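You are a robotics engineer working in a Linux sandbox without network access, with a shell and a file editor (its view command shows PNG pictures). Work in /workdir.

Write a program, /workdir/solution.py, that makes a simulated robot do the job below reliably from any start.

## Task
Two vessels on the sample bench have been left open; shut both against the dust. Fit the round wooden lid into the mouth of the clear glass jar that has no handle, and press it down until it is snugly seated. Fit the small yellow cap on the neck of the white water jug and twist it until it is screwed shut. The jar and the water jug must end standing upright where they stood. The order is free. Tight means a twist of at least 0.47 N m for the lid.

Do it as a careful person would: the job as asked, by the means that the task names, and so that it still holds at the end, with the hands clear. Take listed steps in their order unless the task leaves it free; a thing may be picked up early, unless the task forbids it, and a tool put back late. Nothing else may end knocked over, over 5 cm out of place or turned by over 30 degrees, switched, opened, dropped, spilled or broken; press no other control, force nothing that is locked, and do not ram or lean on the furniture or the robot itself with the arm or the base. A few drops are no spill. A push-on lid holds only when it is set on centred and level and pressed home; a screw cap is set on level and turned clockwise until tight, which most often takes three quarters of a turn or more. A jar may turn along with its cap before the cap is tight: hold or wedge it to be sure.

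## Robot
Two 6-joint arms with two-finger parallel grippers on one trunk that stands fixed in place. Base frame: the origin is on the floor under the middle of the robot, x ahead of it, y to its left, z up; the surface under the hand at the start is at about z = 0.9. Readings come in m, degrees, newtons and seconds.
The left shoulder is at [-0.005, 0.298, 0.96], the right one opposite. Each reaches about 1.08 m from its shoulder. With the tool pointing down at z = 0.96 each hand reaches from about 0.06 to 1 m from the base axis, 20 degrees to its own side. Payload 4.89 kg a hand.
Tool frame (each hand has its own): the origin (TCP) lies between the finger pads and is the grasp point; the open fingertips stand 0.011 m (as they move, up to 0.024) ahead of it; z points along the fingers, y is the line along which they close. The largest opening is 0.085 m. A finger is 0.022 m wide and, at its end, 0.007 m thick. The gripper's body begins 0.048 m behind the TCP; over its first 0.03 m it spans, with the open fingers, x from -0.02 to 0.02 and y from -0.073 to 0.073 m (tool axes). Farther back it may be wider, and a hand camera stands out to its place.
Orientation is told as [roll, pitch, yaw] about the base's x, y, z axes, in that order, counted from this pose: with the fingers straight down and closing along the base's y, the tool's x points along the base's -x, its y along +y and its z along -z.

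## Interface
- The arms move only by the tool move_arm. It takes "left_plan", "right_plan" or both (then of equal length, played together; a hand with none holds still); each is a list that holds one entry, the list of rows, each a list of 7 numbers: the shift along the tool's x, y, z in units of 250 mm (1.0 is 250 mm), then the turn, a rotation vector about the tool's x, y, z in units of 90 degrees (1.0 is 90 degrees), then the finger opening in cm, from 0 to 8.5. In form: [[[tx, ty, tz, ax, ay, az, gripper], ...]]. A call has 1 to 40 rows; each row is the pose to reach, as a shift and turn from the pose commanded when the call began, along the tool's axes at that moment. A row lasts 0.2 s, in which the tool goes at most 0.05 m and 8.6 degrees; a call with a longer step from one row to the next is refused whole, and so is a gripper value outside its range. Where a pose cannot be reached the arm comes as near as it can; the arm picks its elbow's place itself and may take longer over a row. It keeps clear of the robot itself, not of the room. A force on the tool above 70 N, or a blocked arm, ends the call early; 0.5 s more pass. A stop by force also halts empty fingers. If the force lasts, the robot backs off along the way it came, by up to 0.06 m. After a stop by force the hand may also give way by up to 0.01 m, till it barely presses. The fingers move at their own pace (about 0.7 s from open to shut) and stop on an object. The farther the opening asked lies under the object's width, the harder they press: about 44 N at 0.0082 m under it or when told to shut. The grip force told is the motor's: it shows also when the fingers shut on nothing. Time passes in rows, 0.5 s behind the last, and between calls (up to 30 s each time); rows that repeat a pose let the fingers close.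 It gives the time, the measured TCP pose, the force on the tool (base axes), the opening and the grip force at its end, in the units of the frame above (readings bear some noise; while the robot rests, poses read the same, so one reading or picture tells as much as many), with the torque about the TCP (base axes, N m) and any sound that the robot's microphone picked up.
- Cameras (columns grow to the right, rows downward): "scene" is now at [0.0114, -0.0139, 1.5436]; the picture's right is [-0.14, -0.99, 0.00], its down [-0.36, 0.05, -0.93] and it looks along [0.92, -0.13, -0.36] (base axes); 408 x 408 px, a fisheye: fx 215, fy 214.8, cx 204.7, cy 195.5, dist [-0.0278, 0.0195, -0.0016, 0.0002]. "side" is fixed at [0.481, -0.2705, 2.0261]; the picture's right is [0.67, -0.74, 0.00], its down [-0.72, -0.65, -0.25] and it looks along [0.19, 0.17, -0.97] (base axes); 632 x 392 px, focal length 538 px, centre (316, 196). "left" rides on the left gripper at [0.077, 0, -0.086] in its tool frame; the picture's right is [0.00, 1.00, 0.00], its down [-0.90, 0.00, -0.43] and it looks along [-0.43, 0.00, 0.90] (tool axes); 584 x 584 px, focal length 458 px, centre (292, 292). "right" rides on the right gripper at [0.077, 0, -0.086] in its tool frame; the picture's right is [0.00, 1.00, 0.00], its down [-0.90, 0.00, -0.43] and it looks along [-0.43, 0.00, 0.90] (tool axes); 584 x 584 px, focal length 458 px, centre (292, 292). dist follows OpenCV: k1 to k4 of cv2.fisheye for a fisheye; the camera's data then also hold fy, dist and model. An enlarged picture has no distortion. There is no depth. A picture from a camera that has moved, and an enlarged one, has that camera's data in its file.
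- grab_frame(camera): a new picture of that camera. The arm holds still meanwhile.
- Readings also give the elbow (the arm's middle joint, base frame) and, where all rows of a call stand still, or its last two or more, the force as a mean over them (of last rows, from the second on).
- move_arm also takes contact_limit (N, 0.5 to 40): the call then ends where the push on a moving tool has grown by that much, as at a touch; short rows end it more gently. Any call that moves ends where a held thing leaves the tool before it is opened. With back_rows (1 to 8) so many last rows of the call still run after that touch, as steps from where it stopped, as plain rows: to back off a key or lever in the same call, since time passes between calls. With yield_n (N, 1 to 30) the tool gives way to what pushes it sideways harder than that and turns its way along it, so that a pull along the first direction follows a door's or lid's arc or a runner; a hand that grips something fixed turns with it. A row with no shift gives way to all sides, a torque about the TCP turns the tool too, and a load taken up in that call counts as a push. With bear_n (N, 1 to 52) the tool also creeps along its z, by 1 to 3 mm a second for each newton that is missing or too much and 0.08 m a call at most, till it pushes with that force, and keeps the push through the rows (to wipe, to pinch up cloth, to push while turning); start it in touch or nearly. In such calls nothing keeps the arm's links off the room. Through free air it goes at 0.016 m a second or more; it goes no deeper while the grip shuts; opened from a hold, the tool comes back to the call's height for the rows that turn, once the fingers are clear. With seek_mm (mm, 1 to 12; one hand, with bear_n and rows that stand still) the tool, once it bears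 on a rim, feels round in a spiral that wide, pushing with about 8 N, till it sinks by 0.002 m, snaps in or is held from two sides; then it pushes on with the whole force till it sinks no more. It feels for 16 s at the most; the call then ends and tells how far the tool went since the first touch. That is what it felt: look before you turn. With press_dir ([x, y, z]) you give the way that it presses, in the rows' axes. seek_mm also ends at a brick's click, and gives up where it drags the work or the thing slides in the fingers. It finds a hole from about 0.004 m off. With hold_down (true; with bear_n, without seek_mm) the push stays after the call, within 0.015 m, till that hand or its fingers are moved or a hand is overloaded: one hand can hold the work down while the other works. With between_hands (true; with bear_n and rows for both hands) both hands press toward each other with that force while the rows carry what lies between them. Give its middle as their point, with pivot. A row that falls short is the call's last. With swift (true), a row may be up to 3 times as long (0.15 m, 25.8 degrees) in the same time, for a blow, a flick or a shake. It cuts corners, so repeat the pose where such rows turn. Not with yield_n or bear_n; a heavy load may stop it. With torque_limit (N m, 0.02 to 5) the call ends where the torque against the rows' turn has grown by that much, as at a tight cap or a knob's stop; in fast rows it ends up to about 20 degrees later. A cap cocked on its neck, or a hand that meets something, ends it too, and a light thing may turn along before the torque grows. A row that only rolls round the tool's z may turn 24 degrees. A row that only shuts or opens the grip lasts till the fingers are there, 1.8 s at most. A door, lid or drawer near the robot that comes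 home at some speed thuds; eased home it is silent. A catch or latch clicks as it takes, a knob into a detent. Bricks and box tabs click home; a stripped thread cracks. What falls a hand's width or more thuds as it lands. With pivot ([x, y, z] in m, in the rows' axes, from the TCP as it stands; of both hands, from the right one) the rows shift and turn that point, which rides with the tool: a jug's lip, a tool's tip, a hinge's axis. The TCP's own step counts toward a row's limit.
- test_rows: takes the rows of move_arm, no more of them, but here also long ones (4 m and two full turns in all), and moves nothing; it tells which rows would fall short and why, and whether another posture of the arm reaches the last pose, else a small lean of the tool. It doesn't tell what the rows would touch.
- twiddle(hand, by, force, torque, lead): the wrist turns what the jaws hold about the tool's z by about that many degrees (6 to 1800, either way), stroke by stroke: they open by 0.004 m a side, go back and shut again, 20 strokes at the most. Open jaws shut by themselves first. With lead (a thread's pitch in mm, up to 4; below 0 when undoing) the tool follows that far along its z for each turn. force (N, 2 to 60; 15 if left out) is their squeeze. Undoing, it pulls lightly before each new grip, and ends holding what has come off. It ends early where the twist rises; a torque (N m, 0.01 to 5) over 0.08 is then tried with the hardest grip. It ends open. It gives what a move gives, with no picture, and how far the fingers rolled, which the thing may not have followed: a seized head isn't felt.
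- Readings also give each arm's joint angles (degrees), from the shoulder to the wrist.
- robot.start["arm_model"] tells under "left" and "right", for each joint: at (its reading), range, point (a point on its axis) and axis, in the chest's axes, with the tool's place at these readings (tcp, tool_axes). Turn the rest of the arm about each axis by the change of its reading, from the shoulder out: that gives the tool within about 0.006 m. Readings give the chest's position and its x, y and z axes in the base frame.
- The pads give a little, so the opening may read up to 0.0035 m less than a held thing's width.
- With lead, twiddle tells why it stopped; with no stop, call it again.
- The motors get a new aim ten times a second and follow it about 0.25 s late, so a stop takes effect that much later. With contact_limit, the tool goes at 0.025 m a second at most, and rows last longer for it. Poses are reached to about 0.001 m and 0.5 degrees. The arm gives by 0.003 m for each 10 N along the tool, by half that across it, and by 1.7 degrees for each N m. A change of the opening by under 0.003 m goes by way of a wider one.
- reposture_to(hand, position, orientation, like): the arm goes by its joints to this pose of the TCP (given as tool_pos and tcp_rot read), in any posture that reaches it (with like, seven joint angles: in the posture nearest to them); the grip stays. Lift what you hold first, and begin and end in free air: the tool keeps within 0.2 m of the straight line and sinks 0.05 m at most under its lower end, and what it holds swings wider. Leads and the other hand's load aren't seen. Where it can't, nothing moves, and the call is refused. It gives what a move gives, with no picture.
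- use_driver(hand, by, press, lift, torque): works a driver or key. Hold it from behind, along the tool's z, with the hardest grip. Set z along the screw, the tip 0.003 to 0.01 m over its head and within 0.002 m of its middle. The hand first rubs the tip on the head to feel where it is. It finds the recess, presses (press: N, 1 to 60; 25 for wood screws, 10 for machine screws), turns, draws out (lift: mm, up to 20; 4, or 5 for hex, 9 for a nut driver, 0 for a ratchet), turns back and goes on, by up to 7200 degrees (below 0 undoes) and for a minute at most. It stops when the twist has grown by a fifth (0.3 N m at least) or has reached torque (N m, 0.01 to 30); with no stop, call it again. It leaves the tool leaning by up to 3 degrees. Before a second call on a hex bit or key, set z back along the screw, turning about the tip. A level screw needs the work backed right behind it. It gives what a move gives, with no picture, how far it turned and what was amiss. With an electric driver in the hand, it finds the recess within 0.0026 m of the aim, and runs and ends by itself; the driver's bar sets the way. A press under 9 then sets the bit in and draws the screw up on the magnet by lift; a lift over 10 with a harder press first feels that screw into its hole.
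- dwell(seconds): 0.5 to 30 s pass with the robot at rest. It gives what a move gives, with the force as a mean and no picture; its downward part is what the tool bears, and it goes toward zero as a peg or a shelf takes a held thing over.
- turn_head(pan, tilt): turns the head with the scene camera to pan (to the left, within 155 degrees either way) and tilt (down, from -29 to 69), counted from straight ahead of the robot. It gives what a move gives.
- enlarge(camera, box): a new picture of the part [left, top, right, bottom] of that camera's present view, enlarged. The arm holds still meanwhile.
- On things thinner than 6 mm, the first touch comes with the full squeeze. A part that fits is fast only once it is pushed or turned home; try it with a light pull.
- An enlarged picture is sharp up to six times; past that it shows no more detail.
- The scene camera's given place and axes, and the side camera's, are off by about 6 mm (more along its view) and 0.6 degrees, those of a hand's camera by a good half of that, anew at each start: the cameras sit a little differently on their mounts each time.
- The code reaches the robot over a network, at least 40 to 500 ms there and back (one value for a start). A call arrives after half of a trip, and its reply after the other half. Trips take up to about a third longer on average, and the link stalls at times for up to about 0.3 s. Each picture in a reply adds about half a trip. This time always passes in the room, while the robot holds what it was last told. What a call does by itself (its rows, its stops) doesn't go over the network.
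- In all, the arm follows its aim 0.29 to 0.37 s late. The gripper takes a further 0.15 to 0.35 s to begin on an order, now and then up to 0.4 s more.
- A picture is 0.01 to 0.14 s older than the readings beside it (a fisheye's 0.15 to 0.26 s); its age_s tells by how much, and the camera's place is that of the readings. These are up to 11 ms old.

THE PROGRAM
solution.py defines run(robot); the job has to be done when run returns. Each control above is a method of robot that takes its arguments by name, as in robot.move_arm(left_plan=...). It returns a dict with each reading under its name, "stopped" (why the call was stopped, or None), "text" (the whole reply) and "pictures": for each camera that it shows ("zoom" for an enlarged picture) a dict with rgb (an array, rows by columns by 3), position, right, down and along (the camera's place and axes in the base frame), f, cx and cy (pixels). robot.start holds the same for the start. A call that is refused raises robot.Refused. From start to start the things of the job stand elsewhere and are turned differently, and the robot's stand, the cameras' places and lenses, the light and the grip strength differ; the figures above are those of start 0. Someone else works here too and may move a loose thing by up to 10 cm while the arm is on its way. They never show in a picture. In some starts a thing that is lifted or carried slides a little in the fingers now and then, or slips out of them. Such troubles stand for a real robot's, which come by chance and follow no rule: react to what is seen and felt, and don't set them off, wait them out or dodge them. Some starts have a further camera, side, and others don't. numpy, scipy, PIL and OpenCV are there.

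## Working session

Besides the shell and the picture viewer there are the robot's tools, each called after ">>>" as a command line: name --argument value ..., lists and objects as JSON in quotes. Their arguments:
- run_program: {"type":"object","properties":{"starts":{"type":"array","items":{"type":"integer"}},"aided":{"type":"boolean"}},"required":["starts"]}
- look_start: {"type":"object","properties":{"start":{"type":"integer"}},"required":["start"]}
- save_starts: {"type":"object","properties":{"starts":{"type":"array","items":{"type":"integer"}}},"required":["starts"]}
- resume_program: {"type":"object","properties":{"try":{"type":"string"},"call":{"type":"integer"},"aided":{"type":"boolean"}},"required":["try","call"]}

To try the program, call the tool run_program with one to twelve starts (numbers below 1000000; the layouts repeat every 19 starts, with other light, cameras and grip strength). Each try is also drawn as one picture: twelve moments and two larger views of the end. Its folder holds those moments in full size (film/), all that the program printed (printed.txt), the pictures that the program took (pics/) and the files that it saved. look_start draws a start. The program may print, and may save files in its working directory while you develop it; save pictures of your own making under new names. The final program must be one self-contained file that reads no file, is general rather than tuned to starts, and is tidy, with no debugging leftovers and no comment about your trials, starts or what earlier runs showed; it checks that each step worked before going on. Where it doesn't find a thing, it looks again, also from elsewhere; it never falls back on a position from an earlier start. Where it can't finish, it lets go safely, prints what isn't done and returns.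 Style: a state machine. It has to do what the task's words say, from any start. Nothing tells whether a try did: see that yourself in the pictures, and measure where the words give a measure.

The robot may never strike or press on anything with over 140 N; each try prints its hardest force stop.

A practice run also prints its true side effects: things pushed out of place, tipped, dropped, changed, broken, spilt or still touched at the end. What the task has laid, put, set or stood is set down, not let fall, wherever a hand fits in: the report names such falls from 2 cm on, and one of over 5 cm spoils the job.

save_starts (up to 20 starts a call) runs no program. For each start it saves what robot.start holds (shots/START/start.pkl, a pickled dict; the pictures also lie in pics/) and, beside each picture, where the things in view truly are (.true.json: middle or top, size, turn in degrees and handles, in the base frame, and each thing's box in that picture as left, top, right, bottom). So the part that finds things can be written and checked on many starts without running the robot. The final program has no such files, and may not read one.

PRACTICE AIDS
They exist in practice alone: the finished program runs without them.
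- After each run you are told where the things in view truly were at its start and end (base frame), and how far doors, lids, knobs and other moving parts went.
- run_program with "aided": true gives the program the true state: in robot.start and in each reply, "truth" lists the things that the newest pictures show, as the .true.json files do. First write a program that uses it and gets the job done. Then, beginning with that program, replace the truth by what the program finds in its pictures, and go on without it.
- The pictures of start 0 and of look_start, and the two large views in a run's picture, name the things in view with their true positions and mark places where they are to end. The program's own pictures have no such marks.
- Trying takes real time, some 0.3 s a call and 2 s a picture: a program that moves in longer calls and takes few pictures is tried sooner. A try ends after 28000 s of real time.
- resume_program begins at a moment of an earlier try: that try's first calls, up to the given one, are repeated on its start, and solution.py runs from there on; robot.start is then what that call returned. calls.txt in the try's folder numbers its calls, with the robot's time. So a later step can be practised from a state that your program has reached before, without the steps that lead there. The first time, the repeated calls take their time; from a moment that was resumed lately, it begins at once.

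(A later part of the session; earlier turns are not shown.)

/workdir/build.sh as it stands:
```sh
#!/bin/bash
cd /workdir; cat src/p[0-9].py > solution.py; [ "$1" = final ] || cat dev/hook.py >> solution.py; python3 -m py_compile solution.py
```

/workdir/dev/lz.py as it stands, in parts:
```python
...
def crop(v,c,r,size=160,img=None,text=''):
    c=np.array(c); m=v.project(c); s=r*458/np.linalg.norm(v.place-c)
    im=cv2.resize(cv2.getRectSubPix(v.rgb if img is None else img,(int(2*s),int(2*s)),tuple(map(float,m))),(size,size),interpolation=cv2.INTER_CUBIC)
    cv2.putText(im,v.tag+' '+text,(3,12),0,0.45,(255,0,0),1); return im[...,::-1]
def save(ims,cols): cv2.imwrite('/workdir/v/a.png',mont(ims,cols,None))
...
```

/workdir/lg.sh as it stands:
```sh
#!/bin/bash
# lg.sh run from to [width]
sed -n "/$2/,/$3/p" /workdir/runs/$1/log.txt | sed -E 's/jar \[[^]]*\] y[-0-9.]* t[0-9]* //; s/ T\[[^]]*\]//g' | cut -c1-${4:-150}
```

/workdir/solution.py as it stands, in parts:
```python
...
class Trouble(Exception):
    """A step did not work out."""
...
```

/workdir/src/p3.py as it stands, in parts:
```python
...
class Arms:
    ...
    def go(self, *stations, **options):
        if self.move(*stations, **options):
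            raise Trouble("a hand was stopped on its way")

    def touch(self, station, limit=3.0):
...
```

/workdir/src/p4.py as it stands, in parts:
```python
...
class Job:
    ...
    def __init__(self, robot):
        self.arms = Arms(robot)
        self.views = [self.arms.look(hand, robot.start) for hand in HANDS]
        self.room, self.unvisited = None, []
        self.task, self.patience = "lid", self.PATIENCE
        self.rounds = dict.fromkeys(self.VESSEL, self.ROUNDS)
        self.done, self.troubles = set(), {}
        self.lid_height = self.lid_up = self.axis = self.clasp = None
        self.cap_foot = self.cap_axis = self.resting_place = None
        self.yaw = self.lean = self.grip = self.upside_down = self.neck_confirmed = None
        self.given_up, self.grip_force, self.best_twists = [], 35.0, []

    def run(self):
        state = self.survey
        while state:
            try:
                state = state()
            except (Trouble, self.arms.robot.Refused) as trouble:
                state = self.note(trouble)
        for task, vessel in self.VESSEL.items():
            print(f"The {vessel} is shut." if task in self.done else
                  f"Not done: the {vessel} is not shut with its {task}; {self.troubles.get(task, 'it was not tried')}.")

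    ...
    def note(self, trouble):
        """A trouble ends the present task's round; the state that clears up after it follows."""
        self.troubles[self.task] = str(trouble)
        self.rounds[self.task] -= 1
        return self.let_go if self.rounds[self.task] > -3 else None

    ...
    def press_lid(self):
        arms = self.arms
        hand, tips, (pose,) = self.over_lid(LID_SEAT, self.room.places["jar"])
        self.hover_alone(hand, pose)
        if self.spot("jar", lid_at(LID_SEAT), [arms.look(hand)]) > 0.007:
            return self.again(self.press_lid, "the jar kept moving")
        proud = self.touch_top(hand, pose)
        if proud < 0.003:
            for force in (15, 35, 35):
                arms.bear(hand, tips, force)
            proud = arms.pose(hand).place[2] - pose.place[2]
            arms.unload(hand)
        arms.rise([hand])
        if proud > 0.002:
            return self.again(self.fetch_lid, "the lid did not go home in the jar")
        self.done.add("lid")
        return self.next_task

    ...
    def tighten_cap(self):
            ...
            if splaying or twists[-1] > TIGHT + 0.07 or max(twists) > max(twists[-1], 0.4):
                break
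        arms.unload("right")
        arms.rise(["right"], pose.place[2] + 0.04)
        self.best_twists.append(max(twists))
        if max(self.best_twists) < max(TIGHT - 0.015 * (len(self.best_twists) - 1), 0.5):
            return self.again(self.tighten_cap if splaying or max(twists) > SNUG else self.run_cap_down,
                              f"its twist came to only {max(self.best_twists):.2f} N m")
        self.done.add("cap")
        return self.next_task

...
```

View /workdir/runs/069_start4009/film.png

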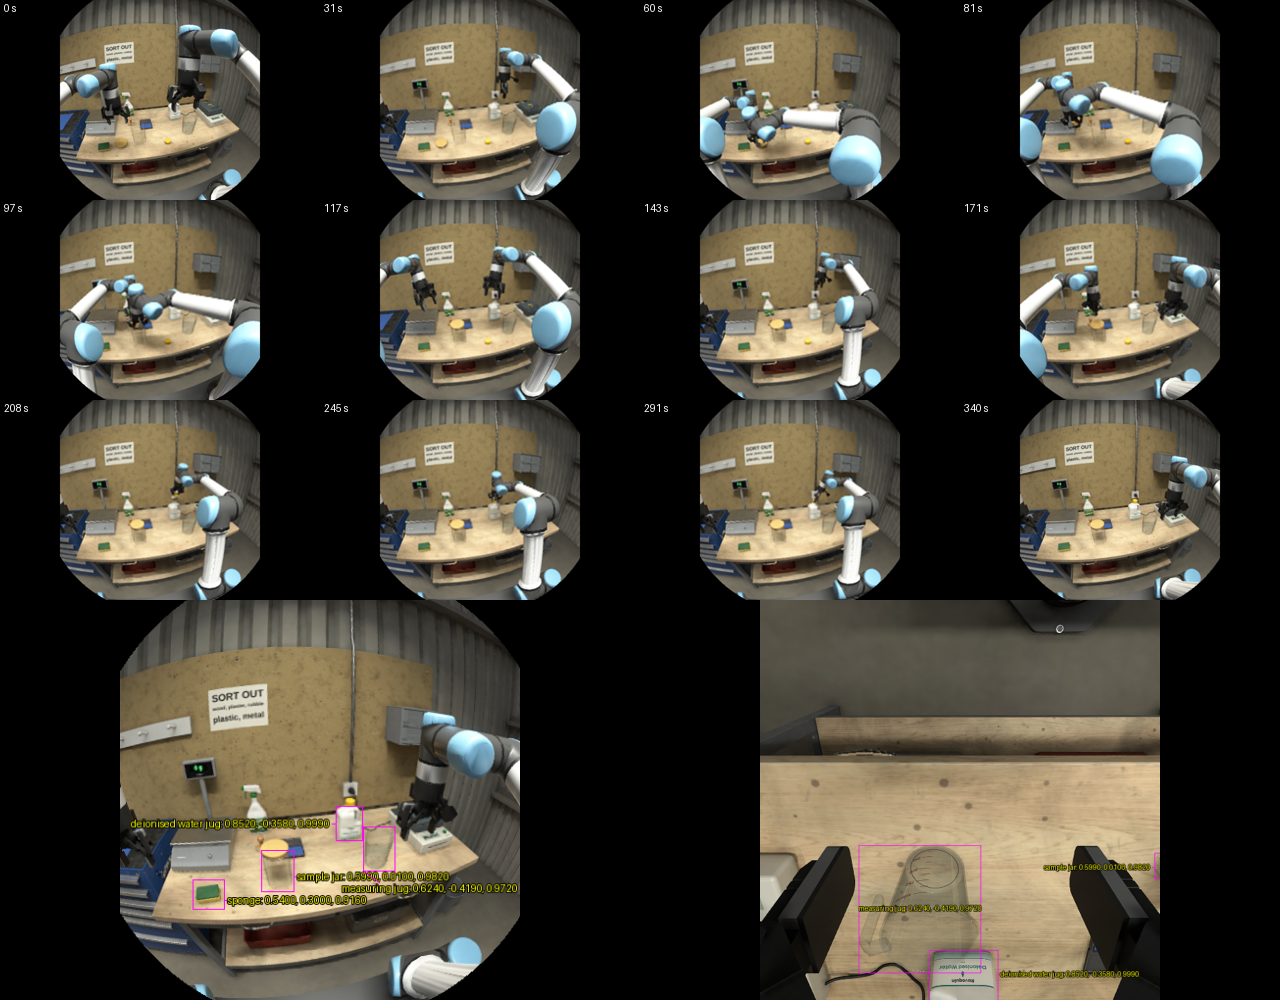

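```bash
cd /workdir && python3 - <<'E'
from PIL import Image, ImageDraw
import glob
W=Image.new('RGB',(1600,1200))
for k,s in enumerate(range(4001,4011)):
    f=sorted(glob.glob(f'runs/069_start{s}/film/*.png'))[-1]
    im=Image.open(f).convert('RGB'); w,h=im.size
    c=im.crop((int(w*.22),int(h*.38),int(w*.85),int(h*.80))).resize((533,300),Image.LANCZOS)
    ImageDraw.Draw(c).text((4,4),str(s),fill=(255,0,0))
    W.paste(c,(k%3*533,k//3*300))
W.save('/tmp/ends069.png'); print(im.size)
E
for s in 4001 4002 4003 4004 4005 4006 4007 4008 4009 4010; do echo -n "$s: "; awk '{printf "%s", ($4=="grab_frame")?"g":"m"}' runs/069_start$s/calls.txt; echo; done
```

```text
(640, 400)
4001: mggmggmggmmgmgmmggmggmmmmmmmmggmggmmmmmmmmmmmmmmmgmmmmmmmmmmgmmgmmmgmgmgmmmmmmgmmmmmmmmmmmmmmmmmmmmmmmmmmmmmmmmmmmmmmgmmmmmmmmmmmmmm
4002: mggmggmggmmgmgmggmggmmmmmmmggmggmmmmmmmmmmmmgmmmmmmmmmmgmmgmmmgmgmgmmmmmgmmmmmmmmmmmmmmmmmmmmmmmmmmmmmmmmmmmmmgmmmmmmmmmmmmmmgmmmmmmmmmmmmmm
4003: mggmggmggmmgmgmmggmggmmmmmmmmmggmggmmmmmmmmmmmmmmmgmmmmmmmmmmgmmgmmmgmgmgmmmmmmgmmmmmmmmmmmmmmmmmmmmmmmmmmmmmmmmmmmmmgmmmmmmmmmmmmmgmmmmmmmmmmmmm
4004: mggmggmggmmgmgmmggmggmmmmmmmmggmggmmmmmmmmmmmmmmmgmmmmmmmmmmgmmgmmmgmgmgmmmmmmgmmmmmmmmmmmmmmmmmmmmmmmmmmmmmmmmmmmmmgmmmmmmmmmmmmmmmmm
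4005: mggmggmggmmgmgmmggmggmmmmmmmmmggmggmmggmggmmmmmmmmmmmmmmgmmmmmmmmmmgmmgmmmgmgmgmmmmmgmmmmmmmmmmmmmmmmmmmmmmmmmmmmmmmmmmmmmmgmmmmmmmmmmmmmm
4006: mggmggmggmmgmgmmggmggmmmmmmmmmggmggmmmmmmmmmmmmmmmgmmmmmmmmmmgmmgmmmgmmggmggmggmmgmgmmgmmgmmmgmgmgmmmmmgmmmmmmmmmmmmmmmmmmmmmmmmmmmmmmmmmmmmmmgmmmmmmmmmmmmmmmgmmmmmmmmmmmmm
4007: mggmggmggmmgmgmmggmggmmmmmmmmmggmggmmmmmmmmmmmmmmmgmmmmmmmmmmgmmgmmmgmgmgmmmmmmgmmmmmmmmmmmmmmmmmmmmmmmmmmmmmmmmmmmmmmmgmmmmmmmmmmmmmmm
4008: mggmggmggmmgmgmmggmggmmmmmmmmmggmggmmmmmmmmmmmmmmmgmmmmmmmmmmgmmgmmmgmgmgmmmmmmgmmmmmmmmmmmmmmmmmmmmmmmmmmmmmmmmmmmmmgmmmmmmmmmmmmgmmmmmmmmmmmmgmmmmmmmmmmmmmmgmmmmmmmmmmmm
4009: mggmggmggmmgmgmmggmggmmmmmmmmggmggmmmmmmmmmmggmggmggmmgmgmmgmmmmmmmmmmgmmgmmmgmgmgmmmmmgmmmmmmmmmmmmmmmmmmmmmmmmmmmmmmmmmmmmmgmmmmmmmmmmmmm
4010: mggmggmggmmgmgmmggmggmmmmmmmmmggmggmmmmmmmmmmmmmmmgmmmmmmmmmmgmmgmmmgmgmgmmmmmgmmmmmmmmmmmmmmmmmmmmmmmmmmmmmmmmmmmmmmgmmmmmmmmmmmmgmmmmmmmmmmmmgmmmmmmmmmmmmmmmmmm
```

View /tmp/ends069.png

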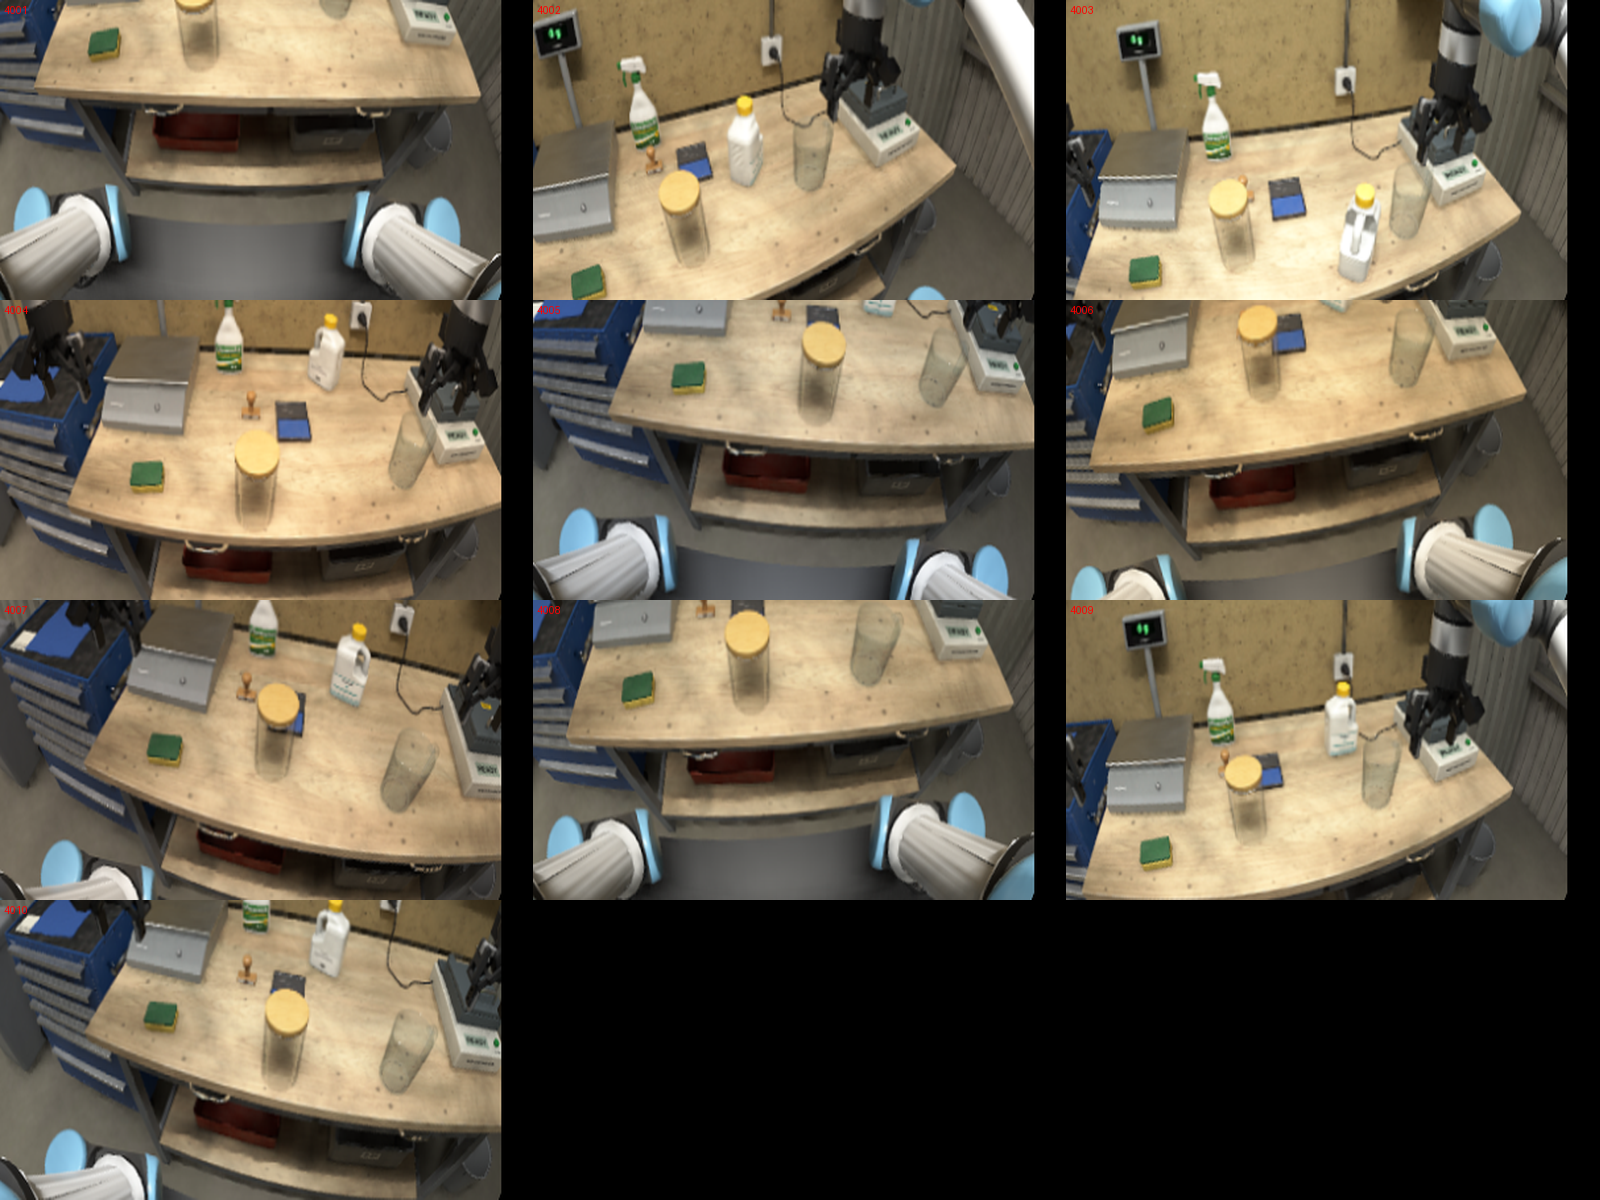

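```bash
cd /workdir && cat > dev/ends.py <<'E'
import sys,glob,cv2,numpy as np
from PIL import Image, ImageDraw
dirs=[d for r in sys.argv[1:] for d in sorted(glob.glob(f'runs/{r}*'))]
n=len(dirs); cols=4; W=Image.new('RGB',(400*cols,260*((n+cols-1)//cols)))
for k,d in enumerate(dirs):
    im=Image.open(sorted(glob.glob(d+'/film/*.png'))[-1]).convert('RGB'); a=np.array(im).astype(int); w,h=im.size
    m=((a[...,0]>150)&(a[...,1]>0.72*a[...,0])&(a[...,2]<0.3*a[...,0])).astype(np.uint8)
    nl,lab,st,ce=cv2.connectedComponentsWithStats(m)
    cx,cy=(ce[1:][st[1:,4].argmax()] if nl>1 else (w/2,h/2))
    c=im.crop((int(cx-125),int(cy-22),int(cx+45),int(cy+88))).resize((400,260),Image.LANCZOS)
    ImageDraw.Draw(c).text((4,4),d[5:],fill=(255,0,0)); W.paste(c,(k%cols*400,k//cols*260))
W.save('/tmp/ends.png')
E
python3 dev/ends.py 069_start4001 069_start4005 069_start4006 069_start4008; sed -n 64,74p runs/069_start4006/calls.txt; sed -n 35,44p runs/069_start4009/calls.txt
```

```text
64 143.2 s move_arm
65 143.3 s grab_frame
66 145.2 s move_arm
67 147.7 s move_arm
68 149.9 s move_arm
69 150.0 s grab_frame
70 153.6 s move_arm
71 155.6 s move_arm
72 155.7 s grab_frame
73 155.9 s grab_frame
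74 159.2 s move_arm
35 91.8 s move_arm
36 93.6 s move_arm
37 95.4 s move_arm
38 97.2 s move_arm
39 99.0 s move_arm
40 101.5 s move_arm
41 103.7 s move_arm
42 105.5 s move_arm
43 111.3 s move_arm
44 112.7 s move_arm
```

View /tmp/ends.png

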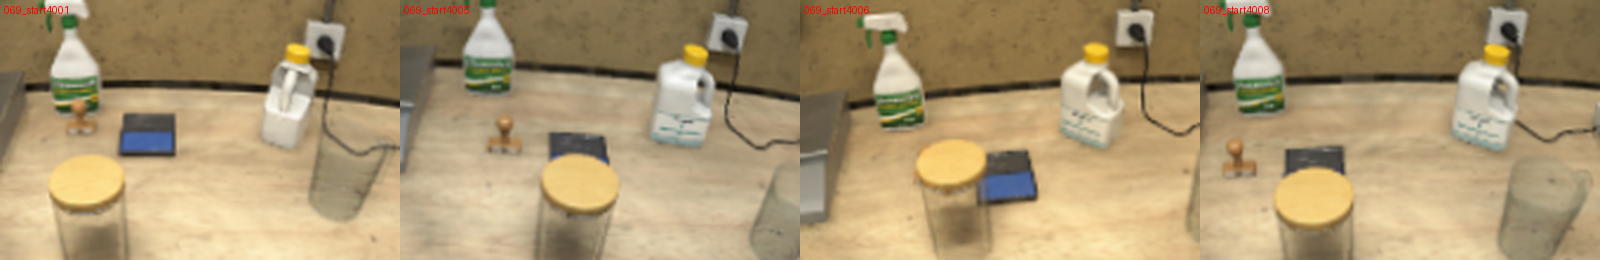

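```bash
cd /workdir && cp solution.py bak/final_069.py && python3 - <<'E'
s=open('src/p4.py').read()
def rep(a,b):
    global s
    assert s.count(a)==1,a
    s=s.replace(a,b)
rep("self.done, self.troubles = set(), {}","self.done, self.troubles = {}, {}")
rep('''            print(f"The {vessel} is shut." if task in self.done else
''','''            print(f"The {vessel} is shut: its {task} is {self.done[task]}." if task in self.done else
''')
rep('''        self.troubles[self.task] = str(trouble)
''','''        print(f"Setback: {trouble}.")
        self.troubles[self.task] = str(trouble)
''')
rep('self.done.add("lid")','self.done["lid"] = "pressed home"')
rep('self.done.add("cap")','self.done["cap"] = f"twisted to {max(self.best_twists):.2f} N m"')
open('src/p4.py','w').write(s)
E
./build.sh
```

```text
(no output)
```

>>> run_program --starts '[4006,4009]'

```text
start 4006: the program ran to its end; ended at 436 s after 196 calls; force stops 0; side effects: none; picture: runs/070_start4006/film.png
truly, at the start (base frame, m): sample jar middle [0.548, 0.027, 0.982], turned -52.0 degrees; deionised water jug middle [0.828, -0.25, 0.999], turned -127.0 degrees; lid middle [0.53, 0.21, 0.913], turned 90.0 degrees; sponge middle [0.49, 0.35, 0.916]; sample scale tare button middle [0.666, 0.36, 0.964], slid to -0.0 (shut 0.0, open 0.002); lid middle [0.49, -0.15, 0.911], turned 90.0 degrees; rubber stamp middle [0.73, 0.083, 0.939], turned -90.0 degrees
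truly, at the end (base frame, m): sample jar middle [0.548, 0.027, 0.982], turned -52.0 degrees; deionised water jug middle [0.827, -0.251, 0.999], turned -132.0 degrees; measuring jug middle [0.53, -0.418, 0.972], turned -70.0 degrees; sponge middle [0.49, 0.35, 0.916]; sample scale tare button middle [0.666, 0.36, 0.964], slid to -0.0 (shut 0.0, open 0.002); lid middle [0.548, 0.027, 1.068], turned 87.0 degrees
truly, parts that move: sample scale tare button slides from 0 (shut) to 2 (open) mm: -0 at the start, -0 to -0 on the way, -0 at the end; left sample bench drawer slides from 0 (shut) to 415 (open) mm: 0 at the start, 0 to 0 on the way, 0 at the end; right sample bench drawer slides from 0 (shut) to 415 (open) mm: 0 at the start, 0 to 0 on the way, 0 at the end
survey#0 grasp_lid#18 seat_lid#36 <#57 snap> (top -0.2) grasp_cap#66 <#76 thud> Setback: a hand was stopped on its way.

TROUBLE a hand was stopped on its way survey#76 grasp_cap#93 
AGAIN the cap could not be taken the right way up park_cap#100 turn_cap_over#105 grasp_cap#125 set_cap#136 (seek) run_cap_down#140 tighten_cap#179 (top -2.1) The jar is shut: its lid is pressed home.
The jug is shut: its cap is twisted to 0.68 N m.
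twists [-0.03, 0.54, 0.68] cpu 37

start 4009: the program ran to its end; ended at 344 s after 141 calls; force stops 0; side effects: none; picture: runs/070_start4009/film.png
truly, at the start (base frame, m): sample jar middle [0.599, 0.01, 0.982], turned 109.0 degrees; deionised water jug middle [0.853, -0.358, 0.999], turned -86.0 degrees; lid middle [0.58, 0.16, 0.913], turned 90.0 degrees; sponge middle [0.54, 0.3, 0.916]; lid middle [0.54, -0.2, 0.911], turned 90.0 degrees
truly, at the end (base frame, m): sample jar middle [0.599, 0.01, 0.982], turned 109.0 degrees; deionised water jug middle [0.853, -0.358, 0.999], turned -90.0 degrees; sponge middle [0.54, 0.3, 0.916]; measuring jug middle [0.624, -0.419, 0.972], turned -70.0 degrees
truly, parts that move: sample scale tare button slides from 0 (shut) to 2 (open) mm: -0 at the start, -0 to -0 on the way, -0 at the end; bottom left reference sample cabinet drawer slides from 0 (shut) to 125 (open) mm: 0 at the start, 0 to 0 on the way, 0 at the end; analyser hood turns from 0 (shut) to 95 (open) degrees: -0 at the start, -0 to -0 on the way, -0 at the end; left sample bench drawer slides from 0 (shut) to 415 (open) mm: 0 at the start, 0 to 0 on the way, 0 at the end; right sample bench drawer slides from 0 (shut) to 415 (open) mm: 0 at the start, 0 to 0 on the way, 0 at the end
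survey#0 grasp_lid#18 seat_lid#34 Setback: the lid slipped from the hands.

TROUBLE the lid slipped from the hands survey#42 (top -0.6) <#63 snap> grasp_cap#71 set_cap#82 run_cap_down#85 tighten_cap#124 (top -2.0) The jar is shut: its lid is pressed home.
The jug is shut: its cap is twisted to 0.66 N m.
twists [-0.03, 0.54, 0.66] cpu 34
```

```bash
cd /workdir && ./lg.sh 070_start4009 "== seat_lid" "== survey #42" 330 2>/dev/null | head -40 || true; echo; grep -n -A8 "== hover_cap" runs/070_start4006/log.txt | head -16 | cut -c1-300
```

```text
== seat_lid #34
  #35 t91 L [0.6551, 0.0212, 1.1032] [0.2, -12.9, -169.7] F[17.5, 2.3, 1.4] w0.0507 g6.6 R [0.5432, 0.0016, 1.1015] [0.0, -12.5, 10.3] F[-16.8, -2.3, -1.0] w0.0512 g3.4 
   clasp [ 0.5989  0.0098  1.084  10.      0.      0.    ] sq 17.3 sh -0.7 gap -7.8 skew -0.2
  #36 t93 L [0.6555, 0.0203, 1.1019] [0.2, -12.7, -169.7] F[20.2, 3.0, 0.5] w0.0507 g6.0 R [0.5435, 0.0004, 1.0994] [0.0, -12.3, 10.3] F[-21.8, -2.6, -1.7] w0.0512 g3.5 
   clasp [ 0.5986  0.0083  1.0825 10.      0.      0.    ] sq 21.2 sh -0.9 gap -7.5 skew -0.3
  #37 t95 L [0.6552, 0.02, 1.1002] [0.2, -12.7, -169.8] F[19.6, 3.4, 0.0] w0.0507 g6.1 R [0.5431, 0.0004, 1.0987] [0.0, -12.3, 10.2] F[-20.3, -3.6, -0.6] w0.0512 g3.7 
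   clasp [ 0.5986  0.0083  1.081  10.      0.      0.    ] sq 20.3 sh -0.0 gap -7.4 skew -0.3
  #38 t96 L [0.6553, 0.0197, 1.0995] [0.2, -12.7, -169.7] F[19.9, 3.8, -0.1] w0.0507 g6.1 R [0.5429, -0.0001, 1.0975] [0.0, -12.4, 10.2] F[-19.7, -3.2, -0.1] w0.0512 g3.1 
   clasp [ 0.5986  0.0083  1.0795 10.      0.      0.    ] sq 20.1 sh 0.0 gap -7.4 skew -0.3
  #39 t100 L [0.6554, 0.0201, 1.0973] [0.1, -12.5, -170.1] F[1.1, -0.3, -0.1] w0.0496 g0.0 R [0.5434, 0.0006, 1.0962] [-0.1, -12.2, 10.8] F[-0.5, -0.1, 0.4] w0.0639 g1.0 ['stopped in row 4 (left hand): the held thing left the tool; the commanded pose is now the measured one']
   clasp [ 0.5986  0.0083  1.0784 10.      0.      0.    ] sq 0.8 sh -0.2 gap -9.4 skew -0.4

TROUBLE the lid slipped from the hands
== let_go #39
  #40 t100 L [0.656, 0.0202, 1.0967] [0.1, -12.6, -170.0] F[0.3, 0.2, 0.9] w0.0496 g0.2 R [0.5425, -0.0001, 1.0962] [-0.1, -12.2, 10.6] F[0.3, 0.8, 0.5] w0.0503 g0.5 ['stopped in row 1 (left hand): the held thing left the tool; the commanded pose is now the measured one']
  #41 t103 L [0.6647, 0.0192, 1.097] [-0.3, -13.4, -169.9] F[-0.7, 0.0, 0.4] w0.0496 g0.0 R [0.5336, -0.0027, 1.097] [-0.1, -13.5, 10.2] F[1.2, -0.4, 0.3] w0.0503 g0.0 
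  #42 t104 L [0.6654, 0.0197, 1.1712] [-0.2, -13.3, -169.9] F[-0.2, 0.7, -0.7] w0.0496 g0.0 R [0.5328, -0.0027, 1.1706] [-0.2, -13.5, 10.2] F[-0.4, 0.2, -0.2] w0.0503 g0.0 
== survey #42

134:== hover_cap #73
135-  #74 t158 R [0.4852, -0.1533, 1.1701] [0.0, -22.0, 19.7] F[0.7, 0.6, 0.1] T[-0.01, 0.04, 0.04] w0.0471 g38.4 
136-  #75 look right
137-   follow [ 5.7185 -0.     26.5943] 22.0 err 
138-  #76 t161 R [0.7483, -0.2282, 1.1746] [-0.1, -22.3, 13.6] F[-1.0, 0.6, 1.3] T[-0.06, -0.07, -0.03] w0.0001 g28.8 ['heard: thud', 'stopped in row 9 (right hand): the held thing left the tool; the commanded pose is now the measured one']
139-<#76 thud>
140-
141-TROUBLE a hand was stopped on its way
142-== let_go #76
--
231:== hover_cap #132
232-  #133 t312 R [0.4845, -0.1156, 1.1707] [-0.4, -21.8, 15.3] F[-0.3, 0.2, -0.8] T[0.01, 0.0, 0.01] w0.0477 g38.3 
233-  #134 look right
234-   follow [ 4.6715  0.     26.7886] 21.9 err 
235-  #135 t316 R [0.8201, -0.2513, 1.1704] [0.3, -22.0, 11.7] F[-0.6, -0.2, -0.3] T[0.0, 0.02, -0.01] w0.0477 g38.5 
236-  #136 look right
```

```bash
cd /workdir && python3 - <<'E'
s=open('src/p3.py').read()
a='''            raise Trouble("a hand was stopped on its way")
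'''
b='''            raise Trouble(f"a hand was stopped on its way ({self.readings['stopped'] or 'it fell short'})")
'''
assert s.count(a)==1
open('src/p3.py','w').write(s.replace(a,b))
E
./build.sh final && awk 'length>125{print FILENAME": "FNR": "length}' solution.py; tail -4 solution.py; md5sum solution.py
```

```text
def run(robot):
    Job(robot).run()
ee24b0271d664929ad4ee72011b247ed  solution.py
```

>>> run_program --starts '[4011,4012,4013,4014,4015,4016,4017,4018,4019,4020]'

```text
start 4011: the program ran to its end; ended at 299 s after 133 calls; force stops 0; side effects: none; picture: runs/071_start4011/film.png
truly, at the start (base frame, m): sample jar middle [0.533, 0.007, 0.982], turned 80.0 degrees; deionised water jug middle [0.821, -0.095, 0.999], turned -164.0 degrees; measuring jug middle [0.58, -0.308, 0.972], turned -70.0 degrees; lid middle [0.54, -0.15, 0.911], turned 90.0 degrees; lid middle [0.58, 0.21, 0.913], turned 90.0 degrees
truly, at the end (base frame, m): sample jar middle [0.533, 0.007, 0.982], turned 79.0 degrees; deionised water jug middle [0.821, -0.094, 0.999], turned -168.0 degrees; measuring jug middle [0.58, -0.308, 0.972], turned -70.0 degrees; sponge middle [0.54, 0.35, 0.916]; lid middle [0.533, 0.007, 1.068], turned 89.0 degrees; sample scale tare button middle [0.716, 0.36, 0.964], slid to -0.0 (shut 0.0, open 0.002)
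truly, parts that move: sample scale tare button slides from 0 (shut) to 2 (open) mm: -0 at the start, -0 to -0 on the way, -0 at the end; spray bottle trigger turns from 0 (shut) to 20 (open) degrees: -0 at the start, -0 to -0 on the way, -0 at the end; left sample bench drawer slides from 0 (shut) to 415 (open) mm: 0 at the start, 0 to 0 on the way, 0 at the end; right sample bench drawer slides from 0 (shut) to 415 (open) mm: 0 at the start, 0 to 0 on the way, 0 at the end
The jar is shut: its lid is pressed home.
The jug is shut: its cap is twisted to 0.62 N m.

start 4012: the program ran to its end; ended at 313 s after 135 calls; force stops 0; side effects: none; picture: runs/071_start4012/film.png
truly, at the start (base frame, m): sample jar middle [0.51, 0.047, 0.982], turned 90.0 degrees; deionised water jug middle [0.521, -0.095, 0.999], turned -17.0 degrees; measuring jug middle [0.53, -0.343, 0.972], turned -70.0 degrees; lid middle [0.49, -0.2, 0.911], turned 90.0 degrees; lid middle [0.53, 0.16, 0.913], turned 90.0 degrees; sponge middle [0.49, 0.3, 0.916]; ink pad middle [0.71, 0.017, 0.908], turned -90.0 degrees
truly, at the end (base frame, m): sample jar middle [0.51, 0.047, 0.982], turned 90.0 degrees; deionised water jug middle [0.52, -0.096, 0.999], turned -20.0 degrees; measuring jug middle [0.53, -0.343, 0.972], turned -70.0 degrees; lid middle [0.52, -0.096, 1.091], turned -148.0 degrees; sponge middle [0.49, 0.3, 0.916]; lid middle [0.51, 0.047, 1.068], turned 90.0 degrees
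truly, parts that move: sample scale tare button slides from 0 (shut) to 2 (open) mm: -0 at the start, -0 to -0 on the way, -0 at the end; left sample bench drawer slides from 0 (shut) to 415 (open) mm: 0 at the start, 0 to 0 on the way, 0 at the end; right sample bench drawer slides from 0 (shut) to 415 (open) mm: 0 at the start, 0 to 0 on the way, 0 at the end
The jar is shut: its lid is pressed home.
The jug is shut: its cap is twisted to 0.64 N m.

start 4013: the program ran to its end; ended at 310 s after 131 calls; force stops 0; side effects: none; picture: runs/071_start4013/film.png
truly, at the start (base frame, m): sample jar middle [0.634, 0.173, 0.982], turned 170.0 degrees; deionised water jug middle [0.704, -0.102, 0.999], turned 76.0 degrees; lid middle [0.44, -0.1, 0.911], turned 90.0 degrees; measuring jug middle [0.615, -0.32, 0.972], turned -70.0 degrees; lid middle [0.48, 0.26, 0.913], turned 90.0 degrees
truly, at the end (base frame, m): sample jar middle [0.634, 0.173, 0.982], turned 170.0 degrees; deionised water jug middle [0.704, -0.102, 0.999], turned 73.0 degrees; sponge middle [0.44, 0.4, 0.916]; lid middle [0.634, 0.173, 1.068], turned 86.0 degrees; measuring jug middle [0.615, -0.32, 0.972], turned -70.0 degrees; sample scale tare button middle [0.616, 0.41, 0.964], slid to -0.0 (shut 0.0, open 0.002)
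truly, parts that move: spray bottle trigger turns from 0 (shut) to 20 (open) degrees: -0 at the start, -0 to -0 on the way, -0 at the end; sample scale tare button slides from 0 (shut) to 2 (open) mm: -0 at the start, -0 to -0 on the way, -0 at the end; analyser hood turns from 0 (shut) to 95 (open) degrees: -0 at the start, -0 to -0 on the way, -0 at the end; left sample bench drawer slides from 0 (shut) to 415 (open) mm: 0 at the start, 0 to 0 on the way, 0 at the end; right sample bench drawer slides from 0 (shut) to 415 (open) mm: 0 at the start, 0 to 0 on the way, 0 at the end
The jar is shut: its lid is pressed home.
The jug is shut: its cap is twisted to 0.64 N m.

start 4014: the program ran to its end; ended at 320 s after 142 calls; force stops 0; side effects: none; picture: runs/071_start4014/film.png
truly, at the start (base frame, m): sample jar middle [0.519, 0.08, 0.982], turned 161.0 degrees; deionised water jug middle [0.786, -0.257, 0.999], turned -44.0 degrees
truly, at the end (base frame, m): sample jar middle [0.519, 0.079, 0.982], turned 159.0 degrees; deionised water jug middle [0.787, -0.257, 0.999], turned -49.0 degrees; measuring jug middle [0.58, -0.335, 0.972], turned -70.0 degrees; lid middle [0.519, 0.078, 1.068], turned 89.0 degrees; sponge middle [0.54, 0.35, 0.916]
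truly, parts that move: sample scale tare button slides from 0 (shut) to 2 (open) mm: -0 at the start, -0 to -0 on the way, -0 at the end; left sample bench drawer slides from 0 (shut) to 415 (open) mm: 0 at the start, 0 to 0 on the way, 0 at the end; right sample bench drawer slides from 0 (shut) to 415 (open) mm: 0 at the start, 0 to 0 on the way, 0 at the end; analyser hood turns from 0 (shut) to 95 (open) degrees: -0 at the start, -0 to -0 on the way, -0 at the end
The jar is shut: its lid is pressed home.
The jug is shut: its cap is twisted to 0.65 N m.

start 4015: the program ran to its end; ended at 298 s after 131 calls; force stops 0; side effects: none; picture: runs/071_start4015/film.png
truly, at the start (base frame, m): sample jar middle [0.508, 0.065, 0.982], turned -54.0 degrees; deionised water jug middle [0.762, -0.231, 0.999], turned -95.0 degrees; lid middle [0.53, 0.21, 0.913], turned 90.0 degrees; lid middle [0.49, -0.15, 0.911], turned 90.0 degrees
truly, at the end (base frame, m): sample jar middle [0.508, 0.065, 0.982], turned -54.0 degrees; deionised water jug middle [0.762, -0.231, 0.999], turned -99.0 degrees; measuring jug middle [0.53, -0.454, 0.972], turned -70.0 degrees; sponge middle [0.49, 0.35, 0.916]; lid middle [0.509, 0.065, 1.068], turned 88.0 degrees; lid middle [0.762, -0.231, 1.091], turned -171.0 degrees
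truly, parts that move: sample scale tare button slides from 0 (shut) to 2 (open) mm: -0 at the start, -0 to -0 on the way, -0 at the end; left sample bench drawer slides from 0 (shut) to 415 (open) mm: 0 at the start, 0 to 0 on the way, 0 at the end; right sample bench drawer slides from 0 (shut) to 415 (open) mm: 0 at the start, 0 to 0 on the way, 0 at the end
The jar is shut: its lid is pressed home.
The jug is shut: its cap is twisted to 0.69 N m.

start 4016: the program ran to its end; ended at 336 s after 139 calls; force stops 0; side effects: none; picture: runs/071_start4016/film.png
truly, at the start (base frame, m): sample jar middle [0.447, -0.01, 0.982], turned 78.0 degrees; deionised water jug middle [0.588, -0.229, 0.999], turned 81.0 degrees; lid middle [0.48, 0.16, 0.913], turned 90.0 degrees; lid middle [0.44, -0.2, 0.911], turned 90.0 degrees; sponge middle [0.44, 0.3, 0.916]; measuring jug middle [0.579, -0.42, 0.972], turned -70.0 degrees
truly, at the end (base frame, m): sample jar middle [0.447, -0.01, 0.982], turned 78.0 degrees; deionised water jug middle [0.587, -0.229, 0.999], turned 75.0 degrees; lid middle [0.587, -0.229, 1.091], turned -175.0 degrees; sponge middle [0.44, 0.3, 0.916]; measuring jug middle [0.579, -0.42, 0.972], turned -70.0 degrees; sample scale tare button middle [0.616, 0.31, 0.964], slid to -0.0 (shut 0.0, open 0.002); lid middle [0.447, -0.01, 1.067], turned 89.0 degrees
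truly, parts that move: sample scale tare button slides from 0 (shut) to 2 (open) mm: -0 at the start, -0 to -0 on the way, -0 at the end; left sample bench drawer slides from 0 (shut) to 415 (open) mm: 0 at the start, 0 to 0 on the way, 0 at the end; right sample bench drawer slides from 0 (shut) to 415 (open) mm: 0 at the start, 0 to 0 on the way, 0 at the end
Setback: the lid slipped from the hands.
The jar is shut: its lid is pressed home.
The jug is shut: its cap is twisted to 0.69 N m.

start 4017: the program ran to its end; ended at 312 s after 149 calls; force stops 0; side effects: none; picture: runs/071_start4017/film.png
truly, at the start (base frame, m): sample jar middle [0.555, 0.002, 0.982], turned 161.0 degrees; deionised water jug middle [0.889, -0.098, 0.999], turned -3.0 degrees; measuring jug middle [0.53, -0.252, 0.972], turned -70.0 degrees; lid middle [0.53, 0.26, 0.913], turned 90.0 degrees; lid middle [0.49, -0.1, 0.911], turned 90.0 degrees
truly, at the end (base frame, m): sample jar middle [0.555, 0.002, 0.982], turned 161.0 degrees; deionised water jug middle [0.889, -0.097, 0.999], turned -8.0 degrees; measuring jug middle [0.53, -0.252, 0.972], turned -70.0 degrees; sponge middle [0.49, 0.4, 0.916]; lid middle [0.555, 0.002, 1.068], turned 92.0 degrees
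truly, parts that move: sample scale tare button slides from 0 (shut) to 2 (open) mm: -0 at the start, -0 to -0 on the way, -0 at the end; spray bottle trigger turns from 0 (shut) to 20 (open) degrees: -0 at the start, -0 to -0 on the way, -0 at the end; analyser hood turns from 0 (shut) to 95 (open) degrees: -0 at the start, -0 to -0 on the way, -0 at the end; left sample bench drawer slides from 0 (shut) to 415 (open) mm: 0 at the start, 0 to 0 on the way, 0 at the end; right sample bench drawer slides from 0 (shut) to 415 (open) mm: 0 at the start, 0 to 0 on the way, 0 at the end
The jar is shut: its lid is pressed home.
The jug is shut: its cap is twisted to 0.58 N m.

start 4018: the program ran to its end; ended at 292 s after 147 calls; force stops 0; side effects: none; picture: runs/071_start4018/film.png
truly, at the start (base frame, m): sample jar middle [0.426, 0.002, 0.982], turned -163.0 degrees; deionised water jug middle [0.655, -0.2, 0.999], turned 67.0 degrees; measuring jug middle [0.53, -0.416, 0.972], turned -70.0 degrees; lid middle [0.49, -0.15, 0.911], turned 90.0 degrees; lid middle [0.53, 0.21, 0.913], turned 90.0 degrees
truly, at the end (base frame, m): sample jar middle [0.426, 0.002, 0.982], turned -163.0 degrees; deionised water jug middle [0.655, -0.199, 0.999], turned 63.0 degrees; measuring jug middle [0.53, -0.416, 0.972], turned -70.0 degrees; sponge middle [0.49, 0.35, 0.916]; lid middle [0.655, -0.199, 1.091], turned -172.0 degrees; lid middle [0.426, 0.002, 1.068], turned 91.0 degrees; sample scale tare button middle [0.666, 0.36, 0.964], slid to -0.0 (shut 0.0, open 0.002)
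truly, parts that move: sample scale tare button slides from 0 (shut) to 2 (open) mm: -0 at the start, -0 to -0 on the way, -0 at the end; left sample bench drawer slides from 0 (shut) to 415 (open) mm: 0 at the start, 0 to 0 on the way, 0 at the end; right sample bench drawer slides from 0 (shut) to 415 (open) mm: 0 at the start, 0 to 0 on the way, 0 at the end
The jar is shut: its lid is pressed home.
The jug is shut: its cap is twisted to 0.60 N m.

start 4019: the program ran to its end; ended at 279 s after 131 calls; force stops 0; side effects: none; picture: runs/071_start4019/film.png
truly, at the start (base frame, m): sample jar middle [0.434, 0.115, 0.982], turned -148.0 degrees; deionised water jug middle [0.704, -0.157, 0.999], turned -40.0 degrees; measuring jug middle [0.53, -0.29, 0.972], turned -70.0 degrees; lid middle [0.49, -0.1, 0.911], turned 90.0 degrees; lid middle [0.53, 0.26, 0.913], turned 90.0 degrees; sponge middle [0.49, 0.4, 0.916]; sample scale tare button middle [0.666, 0.41, 0.964], slid to -0.0 (shut 0.0, open 0.002); ink pad middle [0.71, 0.07, 0.908], turned -90.0 degrees
truly, at the end (base frame, m): sample jar middle [0.435, 0.115, 0.982], turned -147.0 degrees; deionised water jug middle [0.703, -0.158, 0.999], turned -42.0 degrees; lid middle [0.435, 0.115, 1.067], turned 92.0 degrees; measuring jug middle [0.53, -0.29, 0.972], turned -70.0 degrees; sponge middle [0.49, 0.4, 0.916]; sample scale tare button middle [0.666, 0.41, 0.964], slid to -0.0 (shut 0.0, open 0.002); lid middle [0.703, -0.158, 1.091], turned -138.0 degrees
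truly, parts that move: sample scale tare button slides from 0 (shut) to 2 (open) mm: -0 at the start, -0 to -0 on the way, -0 at the end; spray bottle trigger turns from 0 (shut) to 20 (open) degrees: -0 at the start, -0 to -0 on the way, -0 at the end; analyser hood turns from 0 (shut) to 95 (open) degrees: -0 at the start, -0 to -0 on the way, -0 at the end; left sample bench drawer slides from 0 (shut) to 415 (open) mm: 0 at the start, 0 to 0 on the way, 0 at the end; right sample bench drawer slides from 0 (shut) to 415 (open) mm: 0 at the start, 0 to 0 on the way, 0 at the end
The jar is shut: its lid is pressed home.
The jug is shut: its cap is twisted to 0.62 N m.

start 4020: the program ran to its end; ended at 268 s after 130 calls; force stops 0; side effects: none; picture: runs/071_start4020/film.png
truly, at the start (base frame, m): sample jar middle [0.481, 0.103, 0.982], turned 56.0 degrees; deionised water jug middle [0.859, -0.244, 0.999], turned 159.0 degrees; measuring jug middle [0.65, -0.319, 0.972], turned -70.0 degrees; lid middle [0.49, -0.1, 0.911], turned 90.0 degrees; lid middle [0.53, 0.26, 0.913], turned 90.0 degrees; sponge middle [0.49, 0.4, 0.916]; sample scale tare button middle [0.666, 0.41, 0.964], slid to -0.0 (shut 0.0, open 0.002)
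truly, at the end (base frame, m): sample jar middle [0.481, 0.103, 0.982], turned 56.0 degrees; deionised water jug middle [0.858, -0.244, 0.999], turned 154.0 degrees; lid middle [0.481, 0.103, 1.068], turned 92.0 degrees; sponge middle [0.49, 0.4, 0.916]; measuring jug middle [0.65, -0.319, 0.972], turned -70.0 degrees; sample scale tare button middle [0.666, 0.41, 0.964], slid to -0.0 (shut 0.0, open 0.002)
truly, parts that move: sample scale tare button slides from 0 (shut) to 2 (open) mm: -0 at the start, -0 to -0 on the way, -0 at the end; spray bottle trigger turns from 0 (shut) to 20 (open) degrees: -0 at the start, -0 to -0 on the way, -0 at the end; analyser hood turns from 0 (shut) to 95 (open) degrees: -0 at the start, -0 to -0 on the way, -0 at the end; left sample bench drawer slides from 0 (shut) to 415 (open) mm: 0 at the start, 0 to 0 on the way, 0 at the end; right sample bench drawer slides from 0 (shut) to 415 (open) mm: 0 at the start, 0 to 0 on the way, 0 at the end
The jar is shut: its lid is pressed home.
The jug is shut: its cap is twisted to 0.64 N m.
```

```bash
cd /workdir && python3 dev/ends.py 071; for d in runs/071_*; do echo -n "${d:14}: "; awk '{printf "%s", ($4=="grab_frame")?"g":"m"}' $d/calls.txt; echo; done
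```

```text
4011: mggmggmggmmgmgmmggmggmmmmmmmmggmggmmmmmmmmmmmmmmmgmmmmmmmmmmgmmgmmmgmgmgmmmmmgmmmmmmmmmmmmmmmmmmmmmmmmmmmmmmmmmmmmmgmmmmmmmmmmmmmmmmm
4012: mggmggmggmmgmgmgmgmmggmggmmmmmmmmmggmggmmmmmmmmmmmmmmmgmmmmmmmmmmgmmgmmmgmgmgmmmmmmgmmmmmmmmmmmmmmmmmmmmmmmmmmmmmmmmmmmmmgmmmmmmmmmmmmm
4013: mggmggmggmmgmgmmggmggmmmmmmmmggmggmmmmmmmmmmmmmmmgmmmmmmmmmmgmmgmmmgmgmgmmmmmmgmmmmmmmmmmmmmmmmmmmmmmmmmmmmmmmmmmmmmgmmmmmmmmmmmmmm
4014: mggmggmggmmgmgmmggmggmmmmmmmmggmggmmmmmmmmmmmmmmmgmmmmmmmmmmgmmgmmmgmgmgmmmmmgmmmmmmmmmmmmmmmmmmmmmmmmmmmmmmmmmmmmmgmmmmmmmmmmmgmmmmmmmmmmmmmm
4015: mggmggmggmmgmgmmggmggmmmmmmmmggmggmmmmmmmmmmmmmmmgmmmmmmmmmmgmmgmmmgmgmgmmmmmmgmmmmmmmmmmmmmmmmmmmmmmmmmmmmmmmmmmmmmgmmmmmmmmmmmmmm
4016: mggmggmggmmgmgmggmggmmmmmmmmmggmmmmmggmggmggmmgmgmggmmgmgmmgmmmmmmmmmmgmmgmmmgmgmgmmmmmmgmmmmmmmmmmmmmmmmmmmmmmmmmmmmmmmmmmmmmgmmmmmmmmmmmm
4017: mggmggmggmmgmgmmggmggmmmmmmmmmggmggmmmmmmmmmmmmmmgmmmmmmmmmmgmmgmmmgmgmgmmmmmgmmmmmmmmmmmmmmmmmmmmmmmmmmmmmmmmmmmmmmgmmmmmmmmmmmmmmmgmmmmmmmmmmmmmmmm
4018: mggmggmggmmgmgmmggmggmmmmmmmmggmggmmmmmmmmmmmmmmmgmmmmmmmmmmgmmgmmmgmgmgmmmmmmgmmmmmmmmmmmmmmmmmmmmmmmmmmmmmmmmmmmmmgmmmmmmmmmmmmmmgmmmmmmmmmmmmmmm
4019: mggmggmggmmgmgmmggmggmmmmmmmmggmggmmmmmmmmmmmmmmmgmmmmmmmmmmgmmgmmmgmgmgmmmmmgmmmmmmmmmmmmmmmmmmmmmmmmmmmmmmmmmmmmmgmmmmmmmmmmmmmmm
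4020: mggmggmggmmgmgmmggmggmmmmmmmmmggmggmmmmmmmmmmmmmmmgmmmmmmmmmmgmmgmmmgmgmgmmmmmgmmmmmmmmmmmmmmmmmmmmmmmmmmmmmmmmmmmmmgmmmmmmmmmmmmm
```

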